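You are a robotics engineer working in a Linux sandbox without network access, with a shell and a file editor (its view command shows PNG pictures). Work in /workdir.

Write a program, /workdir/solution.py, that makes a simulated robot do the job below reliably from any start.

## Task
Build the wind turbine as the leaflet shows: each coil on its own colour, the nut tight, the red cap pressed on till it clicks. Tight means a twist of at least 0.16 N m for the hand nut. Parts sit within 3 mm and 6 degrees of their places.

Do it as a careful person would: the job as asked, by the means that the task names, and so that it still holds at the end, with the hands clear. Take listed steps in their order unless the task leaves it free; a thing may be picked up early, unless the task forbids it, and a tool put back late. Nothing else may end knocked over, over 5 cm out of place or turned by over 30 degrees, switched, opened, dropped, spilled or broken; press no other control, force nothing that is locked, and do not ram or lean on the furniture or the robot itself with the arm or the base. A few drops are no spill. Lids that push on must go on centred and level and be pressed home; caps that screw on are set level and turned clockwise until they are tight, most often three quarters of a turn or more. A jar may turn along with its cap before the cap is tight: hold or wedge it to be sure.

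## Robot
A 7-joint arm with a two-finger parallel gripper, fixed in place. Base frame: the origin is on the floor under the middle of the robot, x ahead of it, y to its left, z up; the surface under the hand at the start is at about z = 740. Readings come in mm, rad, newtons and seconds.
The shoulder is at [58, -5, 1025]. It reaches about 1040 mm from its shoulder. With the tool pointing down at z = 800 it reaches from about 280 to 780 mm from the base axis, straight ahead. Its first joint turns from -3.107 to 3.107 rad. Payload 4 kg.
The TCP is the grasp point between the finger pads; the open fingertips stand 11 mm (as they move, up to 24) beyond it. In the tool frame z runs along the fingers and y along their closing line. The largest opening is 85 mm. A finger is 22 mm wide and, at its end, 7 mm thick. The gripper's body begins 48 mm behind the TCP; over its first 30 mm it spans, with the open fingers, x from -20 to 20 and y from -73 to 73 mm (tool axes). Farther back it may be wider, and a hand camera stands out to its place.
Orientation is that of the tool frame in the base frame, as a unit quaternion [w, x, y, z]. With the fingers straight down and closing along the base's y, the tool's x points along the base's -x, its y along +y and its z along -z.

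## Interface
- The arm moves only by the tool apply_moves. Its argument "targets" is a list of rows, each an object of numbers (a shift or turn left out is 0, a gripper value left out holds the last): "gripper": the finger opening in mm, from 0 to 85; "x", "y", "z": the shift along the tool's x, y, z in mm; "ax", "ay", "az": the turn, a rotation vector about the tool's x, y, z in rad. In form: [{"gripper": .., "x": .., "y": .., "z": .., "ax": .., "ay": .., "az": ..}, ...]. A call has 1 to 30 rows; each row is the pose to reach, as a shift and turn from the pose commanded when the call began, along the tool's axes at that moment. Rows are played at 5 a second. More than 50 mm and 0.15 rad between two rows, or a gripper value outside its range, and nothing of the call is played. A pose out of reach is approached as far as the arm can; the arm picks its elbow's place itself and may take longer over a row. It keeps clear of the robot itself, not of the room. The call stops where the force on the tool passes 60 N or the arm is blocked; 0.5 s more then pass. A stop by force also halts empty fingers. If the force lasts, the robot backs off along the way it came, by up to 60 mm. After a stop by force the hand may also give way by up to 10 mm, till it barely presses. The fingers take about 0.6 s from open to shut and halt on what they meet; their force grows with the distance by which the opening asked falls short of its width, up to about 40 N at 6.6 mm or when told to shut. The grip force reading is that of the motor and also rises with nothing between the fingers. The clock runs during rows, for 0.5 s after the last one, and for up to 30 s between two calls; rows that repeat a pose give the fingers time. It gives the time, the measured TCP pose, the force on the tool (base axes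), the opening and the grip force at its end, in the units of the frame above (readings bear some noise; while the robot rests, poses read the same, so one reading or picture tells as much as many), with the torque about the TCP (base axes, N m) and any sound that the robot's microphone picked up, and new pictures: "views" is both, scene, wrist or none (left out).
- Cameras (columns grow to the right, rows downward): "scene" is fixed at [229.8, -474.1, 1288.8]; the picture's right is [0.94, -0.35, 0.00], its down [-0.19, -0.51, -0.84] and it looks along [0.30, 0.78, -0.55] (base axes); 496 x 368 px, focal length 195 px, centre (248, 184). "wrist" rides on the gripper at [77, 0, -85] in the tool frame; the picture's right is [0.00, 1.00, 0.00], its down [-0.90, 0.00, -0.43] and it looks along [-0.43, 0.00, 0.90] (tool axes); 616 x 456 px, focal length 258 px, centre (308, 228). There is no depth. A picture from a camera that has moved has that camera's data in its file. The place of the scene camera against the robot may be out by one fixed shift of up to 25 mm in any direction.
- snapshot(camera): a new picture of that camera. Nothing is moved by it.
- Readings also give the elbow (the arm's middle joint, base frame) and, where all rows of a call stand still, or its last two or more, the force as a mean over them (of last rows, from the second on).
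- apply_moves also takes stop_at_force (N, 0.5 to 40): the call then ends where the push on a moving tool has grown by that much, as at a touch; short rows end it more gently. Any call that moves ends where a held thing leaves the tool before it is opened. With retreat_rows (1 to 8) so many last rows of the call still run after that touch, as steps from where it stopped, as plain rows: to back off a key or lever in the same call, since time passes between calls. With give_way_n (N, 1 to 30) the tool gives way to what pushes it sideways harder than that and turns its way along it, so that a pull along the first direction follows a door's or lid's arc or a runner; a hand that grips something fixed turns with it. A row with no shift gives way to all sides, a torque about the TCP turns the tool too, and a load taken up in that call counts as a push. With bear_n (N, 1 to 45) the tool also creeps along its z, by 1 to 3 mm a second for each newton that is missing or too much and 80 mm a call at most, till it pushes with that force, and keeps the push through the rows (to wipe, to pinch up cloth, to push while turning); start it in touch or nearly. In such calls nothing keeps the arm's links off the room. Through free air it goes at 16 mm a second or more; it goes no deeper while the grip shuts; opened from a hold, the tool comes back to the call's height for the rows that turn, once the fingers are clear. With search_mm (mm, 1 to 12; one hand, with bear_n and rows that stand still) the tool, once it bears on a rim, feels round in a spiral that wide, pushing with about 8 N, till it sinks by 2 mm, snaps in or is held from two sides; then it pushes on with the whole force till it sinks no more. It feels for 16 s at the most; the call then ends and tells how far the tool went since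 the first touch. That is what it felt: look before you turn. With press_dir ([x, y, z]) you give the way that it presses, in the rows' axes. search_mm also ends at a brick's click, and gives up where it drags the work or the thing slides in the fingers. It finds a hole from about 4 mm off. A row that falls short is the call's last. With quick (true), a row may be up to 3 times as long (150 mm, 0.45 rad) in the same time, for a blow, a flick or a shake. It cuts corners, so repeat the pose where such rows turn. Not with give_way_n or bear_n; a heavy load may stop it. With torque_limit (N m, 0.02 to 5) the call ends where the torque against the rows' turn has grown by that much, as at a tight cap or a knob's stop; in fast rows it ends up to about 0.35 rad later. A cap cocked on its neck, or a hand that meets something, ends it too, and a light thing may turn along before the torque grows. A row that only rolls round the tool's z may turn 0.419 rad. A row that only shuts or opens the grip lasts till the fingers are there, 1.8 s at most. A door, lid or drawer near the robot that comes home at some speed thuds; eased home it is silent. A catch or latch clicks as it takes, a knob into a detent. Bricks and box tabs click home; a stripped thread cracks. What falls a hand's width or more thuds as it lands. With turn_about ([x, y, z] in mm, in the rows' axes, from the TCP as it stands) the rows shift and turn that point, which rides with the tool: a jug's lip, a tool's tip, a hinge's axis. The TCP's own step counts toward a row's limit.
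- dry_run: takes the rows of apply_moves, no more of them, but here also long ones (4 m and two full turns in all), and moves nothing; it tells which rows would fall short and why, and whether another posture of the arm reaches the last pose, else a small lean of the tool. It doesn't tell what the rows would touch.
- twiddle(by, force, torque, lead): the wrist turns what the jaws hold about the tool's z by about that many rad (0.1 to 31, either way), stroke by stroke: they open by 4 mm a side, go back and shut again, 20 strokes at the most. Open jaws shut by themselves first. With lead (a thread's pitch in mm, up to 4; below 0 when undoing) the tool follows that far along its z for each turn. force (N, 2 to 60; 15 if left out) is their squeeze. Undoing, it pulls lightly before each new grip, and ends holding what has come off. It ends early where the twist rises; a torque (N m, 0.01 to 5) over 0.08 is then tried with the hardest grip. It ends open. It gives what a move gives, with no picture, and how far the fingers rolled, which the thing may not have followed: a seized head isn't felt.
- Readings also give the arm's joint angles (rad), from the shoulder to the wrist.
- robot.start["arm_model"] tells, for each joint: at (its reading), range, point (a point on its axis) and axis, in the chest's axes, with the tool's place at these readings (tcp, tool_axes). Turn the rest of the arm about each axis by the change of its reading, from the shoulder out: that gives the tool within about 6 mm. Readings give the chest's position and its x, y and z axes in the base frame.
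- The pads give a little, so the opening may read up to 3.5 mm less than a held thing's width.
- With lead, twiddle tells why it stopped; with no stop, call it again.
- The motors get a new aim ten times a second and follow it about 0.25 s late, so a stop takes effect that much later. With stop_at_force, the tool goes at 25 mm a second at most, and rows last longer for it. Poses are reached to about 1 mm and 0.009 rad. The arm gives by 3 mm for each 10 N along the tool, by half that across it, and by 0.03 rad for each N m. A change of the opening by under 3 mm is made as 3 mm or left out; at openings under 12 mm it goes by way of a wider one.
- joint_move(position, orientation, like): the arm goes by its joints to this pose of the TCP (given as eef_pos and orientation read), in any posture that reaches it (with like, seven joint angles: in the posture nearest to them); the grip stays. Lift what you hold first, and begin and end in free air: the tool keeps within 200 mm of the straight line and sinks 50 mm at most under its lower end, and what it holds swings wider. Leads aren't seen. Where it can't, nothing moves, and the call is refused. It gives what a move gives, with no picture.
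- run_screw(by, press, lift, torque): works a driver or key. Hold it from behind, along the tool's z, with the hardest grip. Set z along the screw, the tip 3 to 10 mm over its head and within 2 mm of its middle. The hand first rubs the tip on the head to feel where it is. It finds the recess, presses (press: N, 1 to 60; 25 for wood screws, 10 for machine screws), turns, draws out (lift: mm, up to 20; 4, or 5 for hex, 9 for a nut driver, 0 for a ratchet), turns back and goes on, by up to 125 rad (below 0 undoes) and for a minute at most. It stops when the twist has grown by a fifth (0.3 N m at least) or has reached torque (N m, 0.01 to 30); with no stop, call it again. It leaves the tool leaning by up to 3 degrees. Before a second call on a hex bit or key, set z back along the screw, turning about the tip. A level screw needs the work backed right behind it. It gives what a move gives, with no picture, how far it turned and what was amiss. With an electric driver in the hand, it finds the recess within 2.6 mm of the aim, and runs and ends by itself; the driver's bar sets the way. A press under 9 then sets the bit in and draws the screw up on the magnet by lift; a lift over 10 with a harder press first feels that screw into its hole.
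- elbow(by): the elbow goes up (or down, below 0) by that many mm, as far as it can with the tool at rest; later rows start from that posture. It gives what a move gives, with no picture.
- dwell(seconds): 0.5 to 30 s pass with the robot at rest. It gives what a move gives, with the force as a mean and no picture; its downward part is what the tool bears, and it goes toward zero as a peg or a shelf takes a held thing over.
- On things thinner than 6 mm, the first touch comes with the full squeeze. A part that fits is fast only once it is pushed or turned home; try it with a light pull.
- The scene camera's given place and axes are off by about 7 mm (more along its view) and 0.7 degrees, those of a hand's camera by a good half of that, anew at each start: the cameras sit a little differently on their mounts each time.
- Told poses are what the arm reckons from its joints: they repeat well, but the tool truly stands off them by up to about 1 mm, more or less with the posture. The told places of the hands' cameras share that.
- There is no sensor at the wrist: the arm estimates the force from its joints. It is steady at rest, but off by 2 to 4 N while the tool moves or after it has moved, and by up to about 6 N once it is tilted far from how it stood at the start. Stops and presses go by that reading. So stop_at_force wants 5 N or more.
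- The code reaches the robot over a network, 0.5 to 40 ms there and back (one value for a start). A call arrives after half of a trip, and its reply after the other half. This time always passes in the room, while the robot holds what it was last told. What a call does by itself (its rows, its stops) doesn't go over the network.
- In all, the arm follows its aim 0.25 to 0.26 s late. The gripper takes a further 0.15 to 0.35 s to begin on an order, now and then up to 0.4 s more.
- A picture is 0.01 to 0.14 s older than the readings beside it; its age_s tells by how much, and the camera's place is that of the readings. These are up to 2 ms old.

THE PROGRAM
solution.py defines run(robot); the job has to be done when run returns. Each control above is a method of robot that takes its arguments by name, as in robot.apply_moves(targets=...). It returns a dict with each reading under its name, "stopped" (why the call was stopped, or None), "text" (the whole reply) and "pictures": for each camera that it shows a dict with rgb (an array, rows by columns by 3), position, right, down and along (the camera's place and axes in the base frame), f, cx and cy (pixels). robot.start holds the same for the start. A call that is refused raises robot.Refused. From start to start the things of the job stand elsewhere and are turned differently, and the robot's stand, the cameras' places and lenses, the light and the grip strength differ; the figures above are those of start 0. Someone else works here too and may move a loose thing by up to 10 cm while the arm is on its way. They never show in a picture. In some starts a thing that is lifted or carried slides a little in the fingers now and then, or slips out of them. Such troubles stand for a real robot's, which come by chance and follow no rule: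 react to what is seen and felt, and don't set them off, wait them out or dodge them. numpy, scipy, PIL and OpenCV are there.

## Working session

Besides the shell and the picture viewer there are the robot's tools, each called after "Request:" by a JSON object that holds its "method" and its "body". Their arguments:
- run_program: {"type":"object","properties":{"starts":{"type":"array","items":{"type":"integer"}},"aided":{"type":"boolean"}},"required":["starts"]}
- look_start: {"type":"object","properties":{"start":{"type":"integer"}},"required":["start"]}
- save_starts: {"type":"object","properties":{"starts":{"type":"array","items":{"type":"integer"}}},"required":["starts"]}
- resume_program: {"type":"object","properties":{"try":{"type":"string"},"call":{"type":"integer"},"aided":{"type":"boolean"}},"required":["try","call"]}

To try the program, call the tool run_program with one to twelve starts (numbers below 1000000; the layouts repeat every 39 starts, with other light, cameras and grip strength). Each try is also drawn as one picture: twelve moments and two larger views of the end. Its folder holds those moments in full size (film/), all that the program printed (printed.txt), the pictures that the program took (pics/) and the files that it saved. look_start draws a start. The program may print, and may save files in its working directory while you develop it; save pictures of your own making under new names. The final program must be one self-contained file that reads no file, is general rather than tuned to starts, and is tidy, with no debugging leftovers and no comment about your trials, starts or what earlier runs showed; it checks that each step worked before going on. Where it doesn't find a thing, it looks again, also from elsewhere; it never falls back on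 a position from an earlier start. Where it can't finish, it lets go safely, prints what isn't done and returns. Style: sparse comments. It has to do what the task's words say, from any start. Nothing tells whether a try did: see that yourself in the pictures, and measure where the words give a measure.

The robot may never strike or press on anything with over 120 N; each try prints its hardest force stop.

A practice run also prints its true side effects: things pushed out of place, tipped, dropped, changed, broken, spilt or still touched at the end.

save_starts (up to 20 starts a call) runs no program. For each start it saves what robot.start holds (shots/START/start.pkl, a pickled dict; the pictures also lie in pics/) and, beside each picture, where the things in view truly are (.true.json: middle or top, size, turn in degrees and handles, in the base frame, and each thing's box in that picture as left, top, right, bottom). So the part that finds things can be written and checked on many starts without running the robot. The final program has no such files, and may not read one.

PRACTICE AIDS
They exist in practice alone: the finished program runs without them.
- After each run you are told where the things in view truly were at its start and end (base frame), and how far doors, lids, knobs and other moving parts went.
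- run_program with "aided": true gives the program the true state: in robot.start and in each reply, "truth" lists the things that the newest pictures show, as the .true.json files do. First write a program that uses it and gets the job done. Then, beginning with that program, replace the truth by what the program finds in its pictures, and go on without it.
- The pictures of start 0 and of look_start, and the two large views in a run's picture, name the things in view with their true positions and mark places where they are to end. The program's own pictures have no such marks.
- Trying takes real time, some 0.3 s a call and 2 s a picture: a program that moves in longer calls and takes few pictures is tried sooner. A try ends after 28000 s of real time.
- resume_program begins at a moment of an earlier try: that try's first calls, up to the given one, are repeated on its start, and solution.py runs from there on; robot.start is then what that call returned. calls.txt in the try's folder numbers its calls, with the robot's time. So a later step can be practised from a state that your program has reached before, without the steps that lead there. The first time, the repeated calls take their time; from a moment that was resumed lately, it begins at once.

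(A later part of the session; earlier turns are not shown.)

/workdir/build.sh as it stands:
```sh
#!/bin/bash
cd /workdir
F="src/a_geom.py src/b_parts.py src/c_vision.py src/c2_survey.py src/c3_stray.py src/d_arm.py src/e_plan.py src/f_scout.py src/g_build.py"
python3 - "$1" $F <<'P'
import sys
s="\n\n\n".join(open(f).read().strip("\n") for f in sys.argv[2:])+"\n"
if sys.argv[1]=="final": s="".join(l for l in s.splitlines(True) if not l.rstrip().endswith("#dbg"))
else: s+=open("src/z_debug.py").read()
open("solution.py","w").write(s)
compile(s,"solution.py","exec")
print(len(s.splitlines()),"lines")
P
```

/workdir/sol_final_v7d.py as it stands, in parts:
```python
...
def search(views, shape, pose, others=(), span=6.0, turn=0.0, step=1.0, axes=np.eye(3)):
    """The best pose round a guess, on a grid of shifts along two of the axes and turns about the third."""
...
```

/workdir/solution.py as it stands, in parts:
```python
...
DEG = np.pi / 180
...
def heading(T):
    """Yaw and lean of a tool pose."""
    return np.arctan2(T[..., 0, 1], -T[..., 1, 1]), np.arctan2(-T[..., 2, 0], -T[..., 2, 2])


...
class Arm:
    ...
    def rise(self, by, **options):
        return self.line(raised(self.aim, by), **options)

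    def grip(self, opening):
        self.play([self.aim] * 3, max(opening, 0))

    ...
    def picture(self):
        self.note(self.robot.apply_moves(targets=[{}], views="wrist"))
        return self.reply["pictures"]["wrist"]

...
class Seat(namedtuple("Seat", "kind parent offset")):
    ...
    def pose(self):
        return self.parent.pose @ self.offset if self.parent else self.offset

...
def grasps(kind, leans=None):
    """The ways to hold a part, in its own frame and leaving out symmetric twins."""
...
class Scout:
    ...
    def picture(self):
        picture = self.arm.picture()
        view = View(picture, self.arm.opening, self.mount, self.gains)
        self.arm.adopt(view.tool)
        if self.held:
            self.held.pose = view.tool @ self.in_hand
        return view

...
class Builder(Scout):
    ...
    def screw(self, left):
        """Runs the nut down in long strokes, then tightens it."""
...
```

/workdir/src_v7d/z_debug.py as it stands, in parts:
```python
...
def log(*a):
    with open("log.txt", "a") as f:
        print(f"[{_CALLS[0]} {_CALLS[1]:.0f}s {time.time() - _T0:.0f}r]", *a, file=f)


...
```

View /workdir/v/a.png

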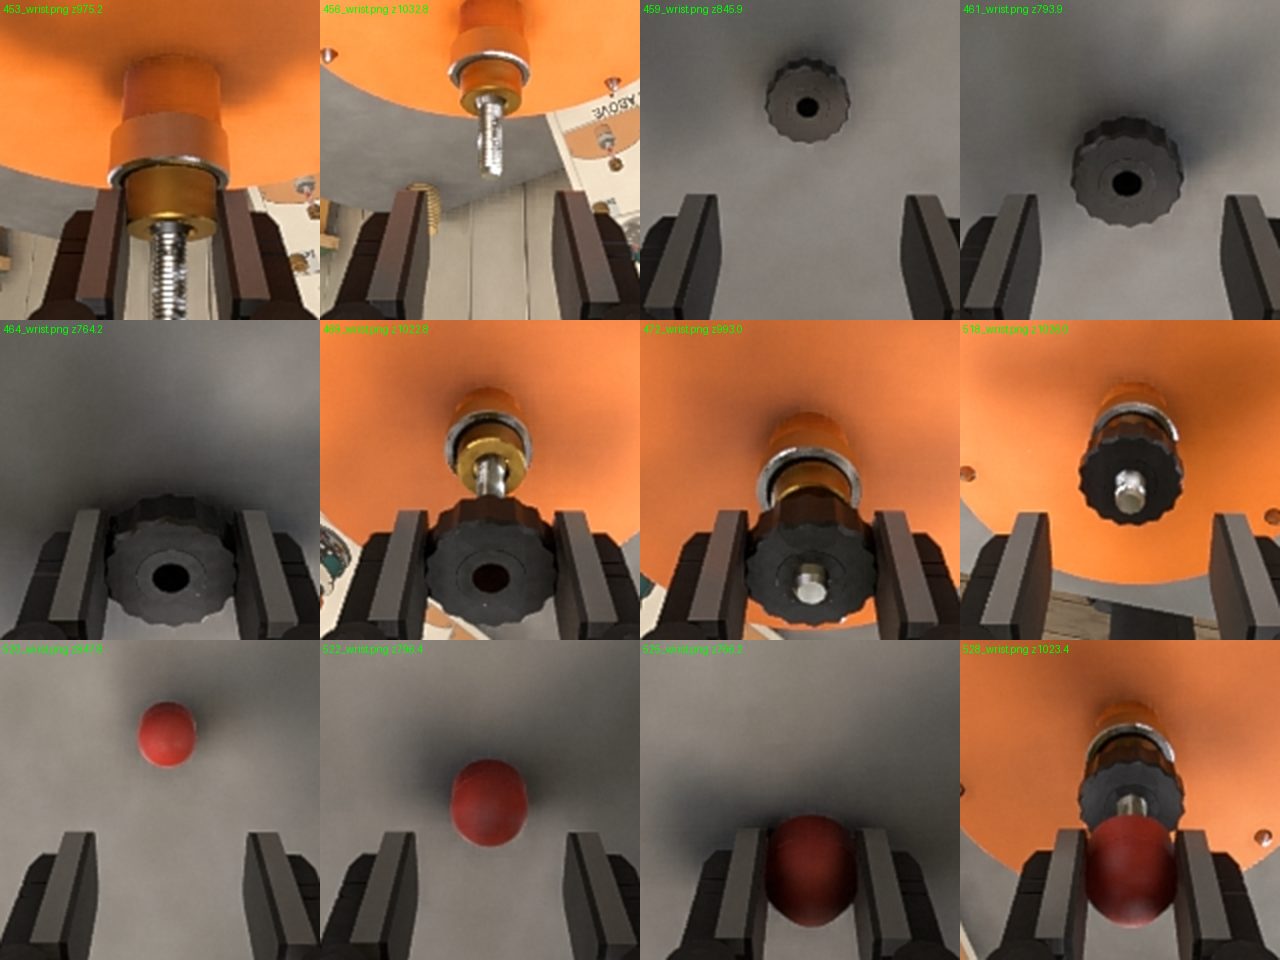

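```bash
cd /workdir && grep -A75 "plan nut" runs/041_start86/log.txt | grep -v "travel\|  pic\|  left" | tail -28 | cut -c1-330; python3 - <<'E'
import glob,re
for f in sorted(glob.glob('/workdir/runs/0[34]*/log.txt')):
    L=open(f).read().splitlines()
    rolls=[l for l in L if '   roll ' in l]
    if not rolls: continue
    fw=[l for l in rolls if float(l.split('roll ')[1].split()[0])>0]
    pat=''.join('.' if 'True' in l else 'x' for l in fw)
    tw=[l for l in L if 'ingers rolled' in l]
    pos=[[float(x) for x in re.search(r'\[([^\]]*)\]',l.split('roll ')[1])[1].split()] for l in rolls]
    d=max(((p[0]-pos[0][0])**2+(p[1]-pos[0][1])**2)**.5 for p in pos)
    print(f.split('/')[-2],pat,'drift %.1f'%d,'r %.0f'%((pos[0][0]-60)**2+pos[0][1]**2)**.5,[re.search(r'rolled: ([-\d.]+)',l)[1]+('T' if 'rose to the torque' in l else '') for l in tw])
E
```

```text
[545 1182s 1478r]    roll -5.41 True -5.41 [669.16 171.23 990.08] [ 2.5 -1.3 -1.1] [0.17, 0.46, -0.1] 40.3
[546 1189s 1544r] SHORT stopped in row 11: the torque grew by the amount asked; the commanded pose is now the measured one
[546 1189s 1544r]    roll 5.41 False 3.35 [669.26 171.63 989.28] [ 2.3  1.1 -1.3] [-0.24, 0.39, 0.15] 30.3
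[547 1190s 1556r]    roll -0.6 True -0.6 [669.26 171.63 989.38] [ 1.3 -1.2  1.3] [0.18, 0.2, 0.06] 30.3
[548 1194s 1563r]    roll -2.75 True -2.76 [669.56 171.33 989.38] [1.9 1.  1. ] [-0.26, 0.41, -0.18] 40.3
[549 1196s 1574r] SHORT stopped in row 4: the torque grew by the amount asked; the commanded pose is now the measured one
[549 1196s 1574r]    roll 5.41 False 0.19 [669.46 171.53 989.38] [ 1.5 -0.4  0.6] [-0.07, 0.26, -0.1] 30.7
[550 1197s 1585r]    roll -0.6 True -0.6 [669.36 171.63 989.48] [ 1.7  2.1 -0.1] [-0.51, 0.3, -0.03] 30.7
[551 1199s 1590r]    roll 0.41 True 0.41 [669.76 171.53 989.28] [1.7 0.1 0.9] [-0.05, 0.21, -0.06] 40.0
[552 1201s 1608r] SHORT stopped in row 6: the torque grew by the amount asked; the commanded pose is now the measured one
[552 1201s 1608r]    roll 5.41 False 1.14 [669.56 170.83 989.68] [0.9 0.9 0.7] [-0.31, 0.08, -0.22] 31.1
[553 1203s 1618r]    roll -0.6 True -0.61 [669.96 171.03 989.78] [ 1.3  1.7 -0.1] [-0.31, 0.15, -0.02] 31.1
[554 1204s 1622r]    roll -0.54 True -0.54 [669.26 170.83 988.88] [ 1.8  1.2 -0.8] [-0.29, 0.23, 0.06] 40.3
[555 1211s 1671r]    roll 5.41 True 5.42 [669.86 172.03 989.18] [-0.5  5.2  1.5] [-0.19, 0.04, -0.01] 31.1
[556 1217s 1677r]    roll -5.41 True -5.42 [669.76 170.43 987.98] [ 1.4 -0.1 -0.9] [-0.02, 0.09, 0.0] 40.3
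[557 1226s 1759r]    roll 5.41 True 5.41 [669.26 171.43 986.48] [0.7 0.6 1. ] [0.03, 0.37, 0.22] 30.7
[558 1233s 1768r]    roll -5.41 True -5.41 [669.76 170.93 987.48] [3.4 0.1 1.3] [-0.03, 0.52, 0.05] 40.0
[559 1235s 1790r] SHORT stopped in row 6: the torque grew by the amount asked; the commanded pose is now the measured one
[559 1235s 1790r]    roll 5.41 False 1.14 [669.56 170.43 987.28] [2.  2.3 0.6] [-0.31, 0.23, -0.14] 30.3
[559 1235s 1790r] CHECKPOINT run down
[560 1247s 1856r] SHORT the twist at the wrist rose to the torque asked for
[560 1247s 1856r] ingers rolled: 0.035 | strokes: 2 | stopped: the twist at the wrist rose to the torque asked for [-0.11, -0.05, 0.03]
[563 1252s 1859r]    placed nut [-0.24, -1.25, 0.32, 0.0, 0.0, 0.0] 0.87 57
[563 1252s 1859r] CHECKPOINT before cap
[563 1252s 1859r] plan cap 0 10.9 [0, 0]
[565 1256s 1862r]    sight cap [-0.25, -0.41, 0.0, 0.0, 0.0, 0.0] 1.0 56
[567 1258s 1864r]    sight cap [0.02, 0.13, 0.0, 0.0, 0.0, 0.0] 1.0 122
[569 1263s 1867r]    grip 21.5 22.0 [ 1.3 -0.4 -1.4]
033_start129 .......x drift 1.5 r 539 ['0.035T']
033_start136 .x....xx drift 0.9 r 588 ['0.0T']
033_start140 x......x drift 1.0 r 521 ['0.017T']
033_start157 ...x.....x drift 1.4 r 567 ['0.017T']
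033_start163 .......x drift 1.4 r 540 ['0.017T']
033_start172 .......x drift 1.5 r 504 ['0.017T']
033_start49 .......xxxxx.xx. drift 1.4 r 502 ['0.716T']
033_start91 .......x drift 2.2 r 601 ['0.017T']
034_start79 ....x....x drift 1.6 r 567 ['2.077T']
034_start82 .......x drift 1.4 r 633 ['0.035T']
034_start83 .......x drift 1.1 r 630 ['0.035T']
034_start87 ...x....x drift 2.6 r 582 ['0.017T']
034_start92 .......x drift 2.6 r 588 ['0.035T']
034_start93 ....x....x drift 1.7 r 569 ['0.035T']
034_start94 .......x drift 0.9 r 504 ['0.175T']
034_start95 .......x drift 2.1 r 581 ['0.017T']
036_start128 ..x......x drift 2.9 r 492 ['0.035T']
036_start29 .......x drift 1.0 r 502 ['0.017T']
036_start30 ...x...x drift 1.5 r 535 ['0.017T']
036_start34 .......x drift 1.2 r 581 ['0.035T']
036_start35 .....x..x drift 1.9 r 595 ['0.017T']
036_start74 .......x drift 2.3 r 579 ['0.017T']
036_start87 .x......x drift 2.3 r 582 ['0.035T']
039_start92 .....x.x drift 1.6 r 640 ['0.017T']
041_start100 ..x.x....x drift 2.0 r 583 ['0.017T']
041_start103 ..x....x.x drift 1.9 r 491 ['0.017T']
041_start108 .......x drift 1.6 r 537 ['0.035T']
041_start113 .......x drift 1.4 r 595 ['0.017T']
041_start131 .......x drift 1.4 r 589 ['0.192T']
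041_start84 xx......x drift 0.8 r 635 ['0.035T']
041_start86 .x....xx.x..x drift 1.4 r 633 ['0.035T']
041_start97 ..x...x..xx.x drift 1.1 r 589 ['0.017T']
```

```bash
cd /workdir && ./build.sh && cat >> solution.py <<'E'


def _run(robot):
    b = Builder(robot)
    b.grasp = grasps("nut")[0]
    log("start", b.arm.pose[:3, 3], np.array(heading(b.arm.pose)) / DEG, b.arm.opening)
    b.screw(8.7)
    print(b.faults)
    b.arm.grip(39)
    b.arm.picture()
    b.arm.rise(42)
    b.arm.picture()
E
```

```text
2110 lines
```

Request:
{"method": "resume_program", "body": {"try": "044_start242", "call": 455, "aided": true}}

```text
start 242: the program ran to its end; ended at 1122 s after 44 calls; force stops 0; side effects: none; picture: runs/045_start242/film.png
truly, at the start (base frame, mm): turbine base middle [725.0, 182.0, 864.0], turned -180.0 degrees; red coil middle [459.0, 315.0, 748.0], turned 133.0 degrees; yellow coil middle [469.0, 453.0, 748.0], turned 62.0 degrees; blue coil middle [542.0, 95.0, 748.0], turned -89.0 degrees; red coil middle [572.0, 288.0, 748.0], turned -99.0 degrees; yellow coil middle [480.0, 101.0, 748.0], turned 106.0 degrees; blue coil middle [598.0, 489.0, 748.0], turned 31.0 degrees; ball bearing middle [550.0, 402.0, 746.0], turned 0.0 degrees; magnet disc middle [748.0, 421.0, 753.0], turned -91.0 degrees; wind scoop middle [518.0, 186.0, 775.0], turned -130.0 degrees; wind scoop middle [568.0, -264.0, 775.0], turned 100.0 degrees; wind scoop middle [506.0, -147.0, 775.0], turned -91.0 degrees; wind scoop middle [565.0, 9.0, 775.0], turned -86.0 degrees; wind scoop middle [567.0, -90.0, 775.0], turned -100.0 degrees; wind scoop middle [501.0, 10.0, 775.0], turned -88.0 degrees; pegged disc middle [725.0, -54.0, 751.0],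 turned -49.0 degrees
truly, at the end (base frame, mm): turbine base middle [670.0, 166.0, 864.0], turned -177.0 degrees; magnet disc middle [670.0, 173.0, 793.0], turned -176.0 degrees; wind scoop middle [622.0, 159.0, 823.0], turned -175.0 degrees; wind scoop middle [681.0, 222.0, 823.0], turned 64.0 degrees; wind scoop middle [634.0, 208.0, 888.0], turned 124.0 degrees; wind scoop middle [659.0, 124.0, 888.0], turned -117.0 degrees; wind scoop middle [719.0, 188.0, 888.0], turned 3.0 degrees; pegged disc middle [670.0, 173.0, 859.0], turned -56.0 degrees; cover disc middle [670.0, 173.0, 924.0], turned -56.0 degrees; ball bearing middle [670.0, 173.0, 942.0], turned -160.0 degrees; brass collar middle [670.0, 174.0, 954.0], turned -64.0 degrees; hand nut middle [670.0, 173.0, 969.0], turned -123.0 degrees; rain cap middle [695.0, -277.0, 750.0], turned -134.0 degrees; leaflet middle [975.0, 218.0, 873.0], turned -94.0 degrees
{'nut': 'the nut may not be tight'}
```

```bash
cd /workdir && ls runs/045_start242 && tail -60 runs/045_start242/log.txt | cut -c1-400; cat runs/045_start242/printed.txt | tail -20
```

```text
calls.txt
film
film.png
first.pkl
log.txt
pics
printed.txt
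replies.txt
solution.py
[9 910s 1067r] SHORT the shoulder); short by 0.0 mm and 0.052 rad) | joints allow a turn about the tool's z of: [6.109, 0.0] | chest position: [0.1, 0.1, 1024.7] | chest axes: [[1.0, 0.0, 0.0], [0.0, 1.0, 0.0], [0.0, 0.0, 1.0]]
[9 910s 1067r]    roll -0.05 False 0.0 [669.1 172.4 991.6] [ 0.3 -0.1  0.7] [-0.13, 0.05, 0.09] 31.2
[9 910s 1067r]    left 8.699524503472077
[10 911s 1073r] SHORT the shoulder); short by 0.0 mm and 0.297 rad) | joints allow a turn about the tool's z of: [6.109, 0.0] | chest position: [0.1, 0.1, 1024.7] | chest axes: [[1.0, 0.0, 0.0], [0.0, 1.0, 0.0], [0.0, 0.0, 1.0]]
[10 911s 1073r]    roll -0.6 False 0.0 [669.1 172.4 991.6] [ 0.3 -0.1  0.8] [-0.12, 0.05, 0.07] 31.2
[11 912s 1077r] SHORT the shoulder); short by 0.0 mm and 0.384 rad) | joints allow a turn about the tool's z of: [6.109, 0.0] | chest position: [0.1, 0.1, 1024.7] | chest axes: [[1.0, 0.0, 0.0], [0.0, 1.0, 0.0], [0.0, 0.0, 1.0]]
[11 912s 1077r]    roll -5.46 False 0.0 [669.1 172.4 991.6] [0.3 0.  0.7] [-0.12, 0.05, 0.1] 40.0
[12 914s 1088r] SHORT the shoulder); short by 0.0 mm and 0.052 rad) | joints allow a turn about the tool's z of: [6.109, 0.0] | chest position: [0.1, 0.1, 1024.7] | chest axes: [[1.0, 0.0, 0.0], [0.0, 1.0, 0.0], [0.0, 0.0, 1.0]]
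[12 914s 1088r]    roll -0.05 False 0.0 [669.1 172.4 991.7] [ 0.2 -0.1  0.8] [-0.12, 0.04, 0.08] 31.2
[12 914s 1088r]    left 8.699524503472077
[13 915s 1095r] SHORT the shoulder); short by 0.0 mm and 0.297 rad) | joints allow a turn about the tool's z of: [6.109, 0.0] | chest position: [0.1, 0.1, 1024.7] | chest axes: [[1.0, 0.0, 0.0], [0.0, 1.0, 0.0], [0.0, 0.0, 1.0]]
[13 915s 1095r]    roll -0.6 False 0.0 [669.1 172.4 991.7] [0.2 0.  0.7] [-0.12, 0.04, 0.08] 31.2
[14 916s 1099r] SHORT the shoulder); short by 0.0 mm and 0.384 rad) | joints allow a turn about the tool's z of: [6.109, 0.0] | chest position: [0.1, 0.1, 1024.7] | chest axes: [[1.0, 0.0, 0.0], [0.0, 1.0, 0.0], [0.0, 0.0, 1.0]]
[14 916s 1099r]    roll -5.46 False -0.01 [669.1 172.5 991.7] [0.4 0.  0.4] [-0.1, 0.13, 0.07] 40.0
[15 918s 1107r]    roll -0.04 True 0.0 [669.  172.4 991.8] [ 3.2 -0.2  0.6] [-0.11, 0.12, 0.06] 31.2
[15 918s 1107r]    left 8.698662597486704
[16 919s 1111r] SHORT the shoulder); short by 1.0 mm and 0.384 rad) | joints allow a turn about the tool's z of: [6.109, 0.0] | chest position: [0.1, 0.1, 1024.7] | chest axes: [[1.0, 0.0, 0.0], [0.0, 1.0, 0.0], [0.0, 0.0, 1.0]]
[16 919s 1111r]    roll -5.42 False 0.04 [667.8 171.9 990.6] [-0.4  0.5  1. ] [-0.09, 0.29, 0.09] 40.0
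[17 921s 1122r]    roll -0.05 True -0.02 [667.3 171.3 991.7] [ 5.8 -1.4  3. ] [-0.05, 0.14, 0.13] 31.2
[17 921s 1122r]    left 8.70168516997245
[18 922s 1130r] SHORT the shoulder); short by 2.0 mm and 0.384 rad) | joints allow a turn about the tool's z of: [6.109, 0.0] | chest position: [0.1, 0.1, 1024.7] | chest axes: [[1.0, 0.0, 0.0], [0.0, 1.0, 0.0], [0.0, 0.0, 1.0]]
[18 922s 1130r]    roll -5.41 False 0.03 [667.3 171.3 991.7] [ 0.3 -0.1  1.3] [0.01, 0.22, 0.18] 40.0
[19 924s 1140r]    roll -0.03 True 0.0 [667.3 171.3 991.8] [ 0.3 -0.2  1.3] [0.02, 0.23, 0.17] 31.2
[19 924s 1140r]    left 8.70168516997245
[20 926s 1145r] SHORT the shoulder); short by 1.0 mm and 0.384 rad) | joints allow a turn about the tool's z of: [6.109, 0.0] | chest position: [0.1, 0.1, 1024.7] | chest axes: [[1.0, 0.0, 0.0], [0.0, 1.0, 0.0], [0.0, 0.0, 1.0]]
[20 926s 1145r]    roll -5.42 False 0.02 [666.9 170.  990.5] [0.  0.4 1.2] [0.06, 0.15, 0.27] 40.0
[21 928s 1155r]    roll -0.03 True -0.01 [666.6 170.4 990.6] [2.1 2.6 1.5] [0.02, 0.12, 0.16] 31.2
[21 928s 1155r]    left 8.702931396491763
[22 929s 1159r] SHORT the shoulder); short by 1.0 mm and 0.384 rad) | joints allow a turn about the tool's z of: [6.109, 0.0] | chest position: [0.1, 0.1, 1024.7] | chest axes: [[1.0, 0.0, 0.0], [0.0, 1.0, 0.0], [0.0, 0.0, 1.0]]
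[22 929s 1159r]    roll -5.41 False 0.02 [666.1 168.9 989.8] [-0.7  0.3  1.6] [0.0, 0.21, 0.13] 40.0
[23 931s 1169r]    roll -0.02 True -0.01 [665.4 169.5 990. ] [3.4 2.6 2.6] [-0.01, 0.19, 0.21] 31.2
[23 931s 1169r]    left 8.705576233588827
[24 933s 1175r] SHORT the shoulder); short by 1.0 mm and 0.384 rad) | joints allow a turn about the tool's z of: [6.109, 0.0] | chest position: [0.1, 0.1, 1024.7] | chest axes: [[1.0, 0.0, 0.0], [0.0, 1.0, 0.0], [0.0, 0.0, 1.0]]
[24 933s 1175r]    roll -5.41 False 0.01 [665.4 169.5 990. ] [-0.6  0.1  1.4] [0.05, 0.22, 0.22] 40.0
[25 935s 1185r]    roll -0.01 True 0.0 [665.4 169.5 990. ] [ 2.3 -0.1  1.5] [0.06, 0.24, 0.22] 31.2
[25 935s 1185r]    left 8.705576233588827
[26 936s 1188r] SHORT the shoulder); short by 1.0 mm and 0.384 rad) | joints allow a turn about the tool's z of: [6.109, 0.0] | chest position: [0.1, 0.1, 1024.7] | chest axes: [[1.0, 0.0, 0.0], [0.0, 1.0, 0.0], [0.0, 0.0, 1.0]]
[26 936s 1188r]    roll -5.41 False 0.0 [664.  169.3 989.3] [-0.1  0.1  1.3] [-0.1, 0.14, 0.14] 40.0
[27 939s 1199r]    roll -0.0 True 0.0 [664.5 168.5 989.6] [ 1.7 -1.3  2.1] [-0.12, 0.1, 0.01] 31.2
[27 939s 1199r]    left 8.705489806921127
[28 940s 1203r] SHORT the shoulder); short by 0.0 mm and 0.384 rad) | joints allow a turn about the tool's z of: [6.109, 0.0] | chest position: [0.1, 0.1, 1024.7] | chest axes: [[1.0, 0.0, 0.0], [0.0, 1.0, 0.0], [0.0, 0.0, 1.0]]
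[28 940s 1203r]    roll -5.41 False 0.0 [664.1 169.3 989.2] [-0.2  0.1  1.2] [-0.04, 0.01, 0.1] 40.0
[29 942s 1210r]    roll -0.0 True -0.01 [664.7 168.8 989.7] [ 3.9 -0.3  1.9] [-0.08, 0.06, 0.04] 31.2
[29 942s 1210r]    left 8.706941850172289
[30 943s 1214r] SHORT the shoulder); short by 1.0 mm and 0.384 rad) | joints allow a turn about the tool's z of: [6.109, 0.0] | chest position: [0.1, 0.1, 1024.7] | chest axes: [[1.0, 0.0, 0.0], [0.0, 1.0, 0.0], [0.0, 0.0, 1.0]]
[30 943s 1214r]    roll -5.41 False -0.0 [663.  169.3 989. ] [0.4 0.  1.5] [-0.01, 0.34, 0.06] 40.0
[31 945s 1220r]    roll 0.0 True -0.0 [664.2 168.2 989.3] [ 2.5 -1.3  2.1] [-0.19, 0.23, 0.1] 31.2
[31 945s 1220r]    left 8.707003840201647
[32 946s 1224r] SHORT the shoulder); short by 0.0 mm and 0.384 rad) | joints allow a turn about the tool's z of: [6.109, 0.0] | chest position: [0.1, 0.1, 1024.7] | chest axes: [[1.0, 0.0, 0.0], [0.0, 1.0, 0.0], [0.0, 0.0, 1.0]]
[32 946s 1224r]    roll -5.41 False -0.01 [662.1 169.3 989.3] [0.4 0.3 0.8] [0.15, 0.28, 0.05] 40.0
[32 946s 1224r] CHECKPOINT run down
[33 956s 1284r] ingers rolled: 3.997 | strokes: 2 [-0.05, 0.12, -0.01]
[34 977s 1363r] ingers rolled: 3.997 | strokes: 3 [-0.13, 0.3, 0.14]
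[35 998s 1453r] ingers rolled: 3.997 | strokes: 3 [-0.13, 0.06, 0.25]
[36 1017s 1540r] ingers rolled: 3.997 | strokes: 2 [-0.12, 0.36, 0.02]
[37 1047s 1650r] ingers rolled: 3.997 | strokes: 3 [-0.1, 0.35, 0.09]
[38 1068s 1745r] ingers rolled: 3.997 | strokes: 3 [-0.21, 0.15, 0.25]
[39 1088s 1822r] ingers rolled: 3.997 | strokes: 3 [-0.19, 0.12, 0.19]
[40 1119s 1918r] ingers rolled: 3.997 | strokes: 3 [-0.22, 0.35, 0.07]
[44 1122s 1921r] rss MB 98 cpu 2
{'nut': 'the nut may not be tight'}
```

```bash
cd /workdir && cat src/g_build.py
```

```text
# ---------------------------------------------------------------- building

PITCH, SWING = 1.25, 155 * DEG
SNUG, TIGHT = 0.25, 0.3  # N m
# How far over its seat a part may come to rest before it is screwed or pressed home.
STANDOFF = {"nut": 13.0, "cap": 5.0}
# Tries at a seat: a small turn, and whether to feel round for the hole.
TRIES = ((0, False), (0, True), (0, True), (2, True), (-2, True))


class Builder(Scout):
    def __init__(self, robot):
        super().__init__(robot)
        self.grasp, self.pinched, self.faults = None, 0.0, {}
        # Pictures that make no sense can upset the fitting, too.
        self.mishaps = (Trouble, robot.Refused, ValueError, IndexError)

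    def holding(self):
        return -3.5 < self.arm.opening - self.grasp.width < 2.5

    def pick(self, plan):
        arm, (part, grasp, tool, _) = self.arm, plan
        self.target, part.pose = part, tool @ inv(grasp.hold)
        self.travel(raised(tool, CRUISE), grasp.opening)
        views = [self.look()]
        self.sight(part, views, 6)
        arm.line(raised(part.pose @ grasp.hold, 30), rest=1, step=15)
        self.sight(part, views + [self.look()], 1)
        tool = part.pose @ grasp.hold
        if not arm.line(tool, 4, stop_at_force=8):
            if arm.pose[2, 3] > tool[2, 3] + 2.5:
                arm.rise(CRUISE)
                raise Trouble(f"the fingers met something beside the {part.kind}")
            arm.rise(2.5)
            grasp = grasp._replace(hold=inv(part.pose) @ arm.aim)
        self.grasp = grasp
        arm.grip(grasp.width - 8)
        log("   grip", arm.opening, arm.reply["grip_force"], arm.force)  #dbg
        if not self.holding():
            arm.grip(grasp.opening)
            arm.rise(CRUISE)
            raise Trouble(f"the {part.kind} is not between the fingers")
        self.held, self.in_hand, self.pinched = part, inv(grasp.hold), arm.opening
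        view = self.picture()
        fit = refine([view], part.shape, part.pose, self.bench.besides(part), (1, 1, 0.5, 0, 0, 0.05))
        log("   taken", pose_error(inv(view.tool) @ fit.pose, self.in_hand), round(fit.quality, 2), fit.count)  #dbg
        if fit.quality > 0.45:
            self.in_hand = inv(view.tool) @ fit.pose
        if not arm.rise(CRUISE, step=18):
            raise Trouble(f"the {part.kind} did not come up")

    def check_hold(self, view):
        """Makes sure that the part is still held, and measures it anew if it has slid."""
        part = self.held
        if not self.holding():
            raise Trouble(f"the {part.kind} slipped out")
        axes = rot(UP * heading(view.tool)[0])

        def measure(span, turn, freedom):
            guess = search([view], part.shape, part.pose, (), span, turn, axes=axes[:, [2, 0, 1]])
            return better(*(refine([view], part.shape, pose, (), freedom, axes=axes) for pose in (part.pose, guess)))

        # One view can hardly tell a tilt or a shift from a slide, and it is the slide that weight favours.
        fit = measure((12, 0), 0, (0, 0.3, 1.5, 0, 0, 0))
        if part.shape.radius > 20:
            fit = better(fit, measure((12, 4), 12 * DEG, (1.5, 0.5, 1.5, 0.01, 0.04, 0.02)))
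        change = inv(part.pose) @ fit.pose
        moved = max(np.linalg.norm(change[:3, 3]), 30 * np.linalg.norm(rotvec(change[:3, :3])))
        log("   hold", pose_error(inv(view.tool) @ fit.pose, self.in_hand), round(fit.quality, 2), fit.count, self.arm.opening, "SLID" * int(moved > 1 and fit.quality > 0.5))  #dbg
        if moved > 1 and fit.quality > 0.5:
            part.pose, self.in_hand = fit.pose, inv(view.tool) @ fit.pose

    def goal(self, seat):
        return seat.pose @ inv(self.in_hand)

    def standoff(self, seat):
        """How far the held part's foot is over its seat."""
        pose = self.arm.pose @ self.in_hand
        return pose[2, 3] - seat.pose[2, 3] + 25 * max(tilt_of(inv(seat.pose) @ pose) - DEG, 0)

    def line_up(self, seat):
        """Measures the part in the hand, and the stack below it."""
        self.check_hold(self.watch_stack() if seat.parent else self.look())
        if seat.parent and tilt_of(self.grasp.hold @ self.in_hand) > 6 * DEG:
            raise Trouble(f"the {seat.kind} has tilted in the fingers")
        if seat.parent and abs(self.arm.opening - self.pinched) > 1.5:
            raise Trouble(f"the {seat.kind} is no longer square between the pads")

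    def insert(self, seat):
        """Lowers the held part into a seat, trying again where it meets a rim."""
        arm, entry, limit = self.arm, self.bench.entry_height(seat), STANDOFF.get(seat.kind, 4.0)
        height = entry - 6
        for turn, feel in TRIES:
            self.line_up(seat)
            checkpoint(self, "over the seat of " + seat.kind)  #dbg
            goal = seat.pose @ flat([0, 0, 0], turn * DEG) @ inv(self.in_hand)
            goal = shifted(goal, INJECT(seat, turn, feel))  #dbg
            arm.line(raised(goal, height))
            arm.line(raised(goal, -0.5), 2.5 if height < 50 else 4, stop_at_force=8)
            if feel and self.standoff(seat) > limit:
                arm.bear(8, search_mm=3.5)
                arm.line(raised(arm.aim, -self.standoff(seat) - 0.5), 3, stop_at_force=8)
            log("   down", round(self.standoff(seat), 2), arm.force, pose_error(arm.pose, goal))  #dbg
            self.check_hold(self.picture())
            if self.standoff(seat) < limit:
                return
            height = min(self.standoff(seat) + 6, entry - 6)
            arm.rise(height + 6 - self.standoff(seat), step=5)
        raise Trouble(f"the {seat.kind} did not go down")

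    def place(self, seat):
        arm, part, entry = self.arm, self.held, self.bench.entry_height(seat)
        self.travel(raised(self.goal(seat), entry))
        try:
            self.insert(seat)
        except Trouble:
            arm.rise(max(entry - self.standoff(seat), 0), step=5, stop_at_force=25)
            raise
        self.faults.pop(part.kind, None)
        if seat.parent and part.kind == "nut":
            self.screw(self.standoff(seat))
        if seat.parent and part.kind == "cap":
            self.press()
        arm.grip(self.grasp.width + 8)
        part.pose, self.held = seat.pose, None
        arm.line(backed(arm.aim) if seat.on_shaft else raised(arm.aim, 50), 15)
        views = [self.look()]
        if not (self.seated(seat, views, part)
                or seat.parent and self.track(views, 8) and self.seated(seat, views, part)):
            self.bench.things.remove(part)
            raise Trouble(f"the {part.kind} is not in its place")
        if seat.parent:
            self.bench.add_to_stack(part)
        # A part that is laid on its side may roll.
        self.stale |= part.slant > 0.3

    def screw(self, left):
        """Runs the nut down in long strokes, then tightens it."""
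        arm, width = self.arm, self.grasp.width
        for _ in range(14):
            by = to_state(arm.aim)[3] + SWING
            angle, done = arm.roll(by, width - 8, PITCH * by / (2 * np.pi), torque_limit=SNUG)
            left -= PITCH * angle / (2 * np.pi)
            log("   left", left)  #dbg
            if left < (-1.0 if done else 2.5):
                break
            if not done:
                left -= PITCH * arm.roll(-0.6, width - 8)[0] / (2 * np.pi)
            arm.roll(to_state(arm.aim)[3] - SWING, width + 9)
        checkpoint(self, "run down")  #dbg
        for _ in range(8):
            arm.settle(arm.robot.twiddle(by=4, lead=PITCH, torque=TIGHT, force=20))
            log(arm.reply["text"].split("chest axes")[1][55:].replace("\n", " | "), arm.reply["wrist_torque"])  #dbg
            if "rose to the torque" in (arm.reply["stopped"] or ""):
                return
        self.faults["nut"] = "the nut may not be tight"

    def press(self):
        """Presses the cap home, with the fingertips on its top if the grip alone does not do it."""
        arm = self.arm
        if "snap" not in arm.heard:
            arm.bear(18)
        if "snap" not in arm.heard:
            arm.grip(self.grasp.width + 8)
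            arm.rise(32, step=10)
            arm.grip(0)
            arm.line(raised(arm.aim, -22), 2.5, stop_at_force=8)
            arm.bear(45)
            if "snap" not in arm.heard:
                arm.rise(-54 * GIVE, step=2)
                arm.rise(54 * GIVE)
            arm.rise(8)
        if "snap" not in arm.heard:
            self.faults["cap"] = "the cap was not heard to click"

    def shove(self, tool, shift, opening):
        """Slides the stack over the table, by the foot of its shaft or by its rim."""
        arm, bench = self.arm, self.bench
        log("PULL", shift)  #dbg
        before = bench.things[0].at
        self.travel(backed(tool), 30)
        self.watch_stack()
        if self.stale:
            raise Trouble("something has been moved")
        tool = shifted(tool, bench.things[0].at - before)
        if arm.line(tool, 5, stop_at_force=8):
            arm.grip(opening)
            arm.line(shifted(tool, shift + UP), 4, stop_at_force=30)
            log("   pulled", arm.opening, arm.force, arm.reply["wrist_torque"])  #dbg
            bench.move_stack(frame((arm.pose - tool)[:3, 3] * [1, 1, 0]))
            arm.rise(-1)
            arm.grip(30)
        arm.line(backed(arm.aim), 15)
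        if not self.track([self.from_above()], 8):
            raise Trouble("the base is not where it was slid to")

    def advance(self, seats):
        plan, self.arm.heard = self.bench.next_plan(seats), ""
        if isinstance(plan, Shove):
            return self.shove(*plan)
        if plan.seat.parent and plan.part.kind.endswith("disc"):
            # The disc will hide the stack.
            self.travel(raised(plan.seat.pose @ plan.grasp.hold, self.bench.entry_height(plan.seat)), 85)
            self.watch_stack()
        self.pick(plan)
        self.place(plan.seat)

    def free_hand(self):
        """Sets a part that is still held down on the table."""
        if self.held and self.holding():
            seats, tools, costs = self.bench.rate_places(
                self.bench.free_seats(self.held), inv(self.in_hand), self.grasp, self.held)
            costs += 0.1 * rows_between(to_state(self.arm.aim), to_state(tools))
            if not np.isfinite(costs.min()):
                raise Trouble(f"there is no room to set the {self.held.kind} down")
            self.place(seats[costs.argmin()])
        elif self.held:
            self.bench.things.remove(self.held)
            self.held = None

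    def take_stock(self):
        """Surveys the table; parts that are not on it may be in their seats, or have fallen."""
        bench, near = self.bench, (self.target.at if self.target else SHOULDER)
        chart = self.survey()
        for seat in bench.open_seats():
            if bench.missing(bench.things)[seat.kind] and self.seated(seat, chart.best_views(seat.pose[:3, 3])):
                bench.add_to_stack(Thing(seat.kind, seat.pose))
        self.hunt(chart, near)
        bench.set_clutter(*chart.clutter(bench.things))
        self.stale = False

    def build(self):
        """Works through the leaflet; gives up after several rounds in a row that add no part."""
        bench, setbacks, best, reason = self.bench, 0, 0, None
        if resumed(self):  #dbg
            bench, self.unfold = self.bench, lambda: None  #dbg
        self.unfold()
        while setbacks < 14:
            try:
                self.free_hand()
                if self.stale:
                    self.take_stock()
                seats = bench.open_seats()
                if not seats:
                    return
                checkpoint(self, "before " + seats[0].kind)  #dbg
                if seats[0].kind == STOP_AT: return  #dbg
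                self.advance(seats)
            except self.mishaps as trouble:
                log("TROUBLE", trouble, "" if isinstance(trouble, Trouble) else "Error " + __import__("traceback").format_exc())  #dbg
                self.stale, reason = True, trouble
                self.back_off()
            setbacks, best = (0, len(bench.stack())) if len(bench.stack()) > best else (setbacks + 1, best)
        self.faults["work"] = f"stopped, since {reason}" if reason else "stopped without headway"

    def finish(self):
        """Lets go, and takes the hand clear of everything."""
        arm = self.arm
        with suppress(*self.mishaps):
            self.free_hand()
        try:
            if self.held:
                self.held.pose = arm.pose @ self.in_hand
                arm.rise(self.bench.table - self.held.bottom, step=4, stop_at_force=8)
                arm.grip(self.grasp.width + 8)
                self.held = None
                arm.line(backed(arm.aim), 15)
            self.travel(frame([380, 0, self.bench.table + 330], attitude(0, 0)))
        except self.mishaps as trouble:
            self.faults["hand"] = f"the hand is not parked, since {trouble}"


def run(robot):
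    builder = Builder(robot)
    builder.build()
    builder.finish()
    left = [f"{n} x {kind}" for kind, n in builder.bench.missing(builder.bench.stack()).items() if n]
    if left:
        builder.faults["parts"] = "not built in: " + ", ".join(left)
    print("Not done: " + "; ".join(builder.faults.values()) if builder.faults else "The turbine is built.")
```

```bash
cd /workdir && cat src/d_arm.py; cat src/z_debug.py; cat build.sh; tail -30 solution.py
```

```text
# ---------------------------------------------------------------- moving

GIVE = 0.3  # mm per newton along the tool


class Arm:
    """Moves the tool to poses in the base frame and keeps track of the commanded one."""

    def __init__(self, robot):
        self.robot, self.bias, self.heard = robot, np.eye(4), ""
        self.note(robot.start)
        self.aim = self.pose.copy()

    def note(self, reply):
        w, x, y, z = reply["orientation"]
        self.reply, self.opening = reply, reply["grip_width"]
        self.force = np.array(reply["ft_force"])
        self.heard += str(reply.get("heard") or "")
        if reply.get("heard"):  #dbg
            log("HEARD", reply["heard"])  #dbg
        self.pose = frame(reply["eef_pos"] + self.bias[:3, 3],
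                          self.bias[:3, :3] @ Rotation.from_quat([x, y, z, w]).as_matrix())

    def settle(self, reply, aim=None):
        self.note(reply)
        short = bool(reply["stopped"]) or "out of reach" in reply["text"]
        if short:  #dbg
            log("SHORT", reply["stopped"] or reply["text"][-200:].replace("\n", " | "))  #dbg
        if aim is None or short:
            self.aim = self.pose.copy()
        else:
            # The arm lands with some scatter round what was commanded, so small errors count only a little.
            error = np.r_[(self.pose - aim)[:3, 3], rotvec(self.pose[:3, :3] @ aim[:3, :3].T)]
            share = 1.0 if np.linalg.norm(error[:3]) > 2.5 else 0.15
            self.aim = nudged(aim, error * share * (np.linalg.norm(self.force) < 4.5))
        return not short

    def play(self, poses, opening=None, **options):
        """Runs through the poses, a row each; tells whether the last was reached."""
        for start in range(0, len(poses), 30):
            chunk, rows = poses[start:start + 30], []
            for pose in chunk:
                step = inv(self.aim) @ pose
                values = np.r_[step[:3, 3], rotvec(step[:3, :3])]
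                rows.append(dict(zip(("x", "y", "z", "ax", "ay", "az"), values.tolist())))
                if opening is not None:
                    rows[-1]["gripper"] = float(opening)
            if not self.settle(self.robot.apply_moves(targets=rows, **options), chunk[-1]):
                return False
        return True

    def line(self, goal, step=25.0, rest=0, **options):
        return self.play(steps(self.aim, goal, step, 0.12) + [goal] * rest, **options)

    def rise(self, by, **options):
        return self.line(raised(self.aim, by), **options)

    def grip(self, opening):
        self.play([self.aim] * 3, max(opening, 0))

    def bear(self, force, **options):
        """Presses straight down with a force, then eases off."""
        down = (-self.aim[2, :3]).tolist()
        self.settle(self.robot.apply_moves(targets=[{}] * 6, bear_n=force, press_dir=down, **options))
        log("   bear", force, options, self.pose[:3, 3], self.force, self.reply["text"].split("chest axes")[1][55:].replace("\n", " | "))  #dbg
        rest, self.aim = self.aim, raised(self.aim, -GIVE * max(self.force[2], 0))
        self.line(rest)

    def roll(self, by, opening, sink=0.0, **options):
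        """Sets the grip, then turns about the tool's z; tells how far, and whether all the way."""
        start, before = raised(self.aim, -sink), to_state(self.aim)[3]
        n = int(abs(by) / 0.41) + 1
        done = self.play([self.aim] + [start @ flat([0, 0, 0], by * k / n) for k in range(not sink, n + 1)],
                         opening, **options)
        log("   roll", round(by, 2), done, round(before - to_state(self.pose)[3], 2), self.pose[:3, 3], self.force, self.reply["wrist_torque"], self.opening)  #dbg
        return before - to_state(self.pose)[3], done

    def elbow_up(self, goal):
        """Goes to a pose by the joints, in the posture that the planning assumes."""
        x, y, z, w = Rotation.from_matrix(goal[:3, :3]).as_quat().tolist()
        like = posture(goal[:3, 3], goal[:3, :3])[0].tolist()
        self.settle(self.robot.joint_move(position=goal[:3, 3].tolist(), orientation=[w, x, y, z], like=like))

    def mind_elbow(self, in_free_air):
        if in_free_air and abs(wrap(self.reply["joint angles"][2])) > 0.5 and gap(self.aim[:3, 3], SHOULDER) > 380:
            with suppress(self.robot.Refused):
                self.elbow_up(self.aim)
        if self.reply["elbow"][2] < posture(self.aim[:3, 3], self.aim[:3, :3])[2][2] - 14:
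            self.note(self.robot.elbow(by=200))

    def picture(self):
        self.note(self.robot.apply_moves(targets=[{}], views="wrist"))
        return self.reply["pictures"]["wrist"]

    def adopt(self, tool):
        """Learns the readings' offset from a picture's data, which do not have it."""
        log("   pic", pose_error(tool, self.aim), "q", np.round(self.reply["joint angles"], 1), "F", self.force)  #dbg
        error = 0.3 * np.r_[(tool - self.pose)[:3, 3], rotvec(tool[:3, :3] @ self.pose[:3, :3].T)]
        self.bias, self.aim, self.pose = nudged(self.bias, error), nudged(self.aim, error), tool.copy()


# ---- development tail
import glob, os, pickle, time
from PIL import Image
np.set_printoptions(suppress=True, precision=2, linewidth=220)
_T0 = time.time()
_CALLS = [0, 0.0]
STOP_AT = None
FITS, HUES = [], []
INJECT = lambda seat, turn, feel: np.zeros(3)


def log(*a):
    with open("log.txt", "a") as f:
        print(f"[{_CALLS[0]} {_CALLS[1]:.0f}s {time.time() - _T0:.0f}r]", *a, file=f)


def pose_error(a, b):
    return np.r_[a[:3, 3] - b[:3, 3], rotvec(a[:3, :3] @ b[:3, :3].T) / DEG].round(2).tolist()


class Spy:
    def __init__(self, robot):
        self._r, self.start, self.last = robot, robot.start, robot.start

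    def __getattr__(self, name):
        f = getattr(self._r, name)
        if not callable(f) or isinstance(f, type):
            return f

        def call(**k):
            _CALLS[0] += 1
            r = self.last = f(**k)
            _CALLS[1] = r.get("clock", _CALLS[1])
            with open("replies.txt", "a") as o:
                print(_CALLS[0], name, {a: (len(b) if a == "targets" else b) for a, b in k.items()}, r["text"].replace("\n", " | "), file=o)
            return r
        return call


def dump(b):
    T = b.bench.things
    return dict(things=[(t.kind, t.pose.copy(), t.built) for t in T], table=b.bench.table, clutter=None if b.bench.clutter is None else b.bench.clutter.data.astype(np.float32),
                bare=None if b.bench.bare is None else np.packbits(b.bench.bare), mount=b.mount, gains=b.gains, aim=b.arm.aim, bias=b.arm.bias, calls=_CALLS[0],
                held=None if b.held is None else (T.index(b.held), b.in_hand, tuple(b.grasp)))


def restore(b, d):
    b.bench = Bench(d["table"])
    for k, p, built in d["things"]:
        t = Thing(k, p); t.built = built; b.bench.things.append(t)
    b.bench.clutter = cKDTree(d["clutter"]); b.bench.bare = np.unpackbits(d["bare"]).reshape(CELLS) > 0
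    b.bench.ever_bare = b.bench.bare.copy(); b.target = None
    b.mount, b.gains, b.calibrated, b.stale = d["mount"], d["gains"], True, False
    b.arm.aim, b.arm.bias = d["aim"], d["bias"]
    if d["held"]:
        b.held, b.in_hand, b.grasp = b.bench.things[d["held"][0]], d["held"][1], Grasp(*d["held"][2])
        b.pinched = b.grasp.width - 0.4


def _key(r):
    return "/workdir/states/%.1f_%.0f_%.0f_%.0f.pkl" % (r["clock"], *r["eef_pos"])


def checkpoint(b, what):
    log("CHECKPOINT", what)
    pickle.dump(dump(b), open(_key(b.arm.robot.last), "wb"))
    if not os.path.exists("first.pkl"):
        pickle.dump(dump(b), open("first.pkl", "wb"))


def keep(b, view, picture):
    d = dict(picture={k: v for k, v in picture.items() if k != "rgb"}, opening=view.opening, mount=b.mount, gains=b.gains,
             things=[(t.kind, t.pose.copy(), t.built) for t in b.bench.things], truth=b.arm.reply.get("truth"),
             held=None if b.held is None else (b.bench.things.index(b.held), b.in_hand),
             png=cv2.imencode(".png", picture["rgb"])[1])
    pickle.dump(d, open("view%04d.pkl" % _CALLS[0], "wb"))


def resumed(b):
    r = b.arm.robot.start
    if r["clock"] < 1:
        return False
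    files = glob.glob("/workdir/states/*.pkl")
    f = min(files, key=lambda f: np.abs(np.array(list(map(float, os.path.basename(f)[:-4].split("_")))) - [r["clock"], *r["eef_pos"]]).sum())
    d = pickle.load(open(f, "rb"))
    restore(b, d); _CALLS[0] = d["calls"]
    log("resumed from", f, r["clock"], r["eef_pos"])
    return True


_run = run


def run(robot):
    try:
        _run(Spy(robot))
    except BaseException:
        import traceback
        log(traceback.format_exc())
        raise
    finally:
        import resource
        log("rss MB", resource.getrusage(resource.RUSAGE_SELF).ru_maxrss // 1024, "cpu", round(time.process_time()))
#!/bin/bash
cd /workdir
F="src/a_geom.py src/b_parts.py src/c_vision.py src/c2_survey.py src/c3_stray.py src/d_arm.py src/e_plan.py src/f_scout.py src/g_build.py"
python3 - "$1" $F <<'P'
import sys
s="\n\n\n".join(open(f).read().strip("\n") for f in sys.argv[2:])+"\n"
if sys.argv[1]=="final": s="".join(l for l in s.splitlines(True) if not l.rstrip().endswith("#dbg"))
else: s+=open("src/z_debug.py").read()
open("solution.py","w").write(s)
compile(s,"solution.py","exec")
print(len(s.splitlines()),"lines")
P
    restore(b, d); _CALLS[0] = d["calls"]
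    log("resumed from", f, r["clock"], r["eef_pos"])
    return True


_run = run


def run(robot):
    try:
        _run(Spy(robot))
    except BaseException:
        import traceback
        log(traceback.format_exc())
        raise
    finally:
        import resource
        log("rss MB", resource.getrusage(resource.RUSAGE_SELF).ru_maxrss // 1024, "cpu", round(time.process_time()))


def _run(robot):
    b = Builder(robot)
    b.grasp = grasps("nut")[0]
    log("start", b.arm.pose[:3, 3], np.array(heading(b.arm.pose)) / DEG, b.arm.opening)
    b.screw(8.7)
    print(b.faults)
    b.arm.grip(39)
    b.arm.picture()
    b.arm.rise(42)
    b.arm.picture()
```

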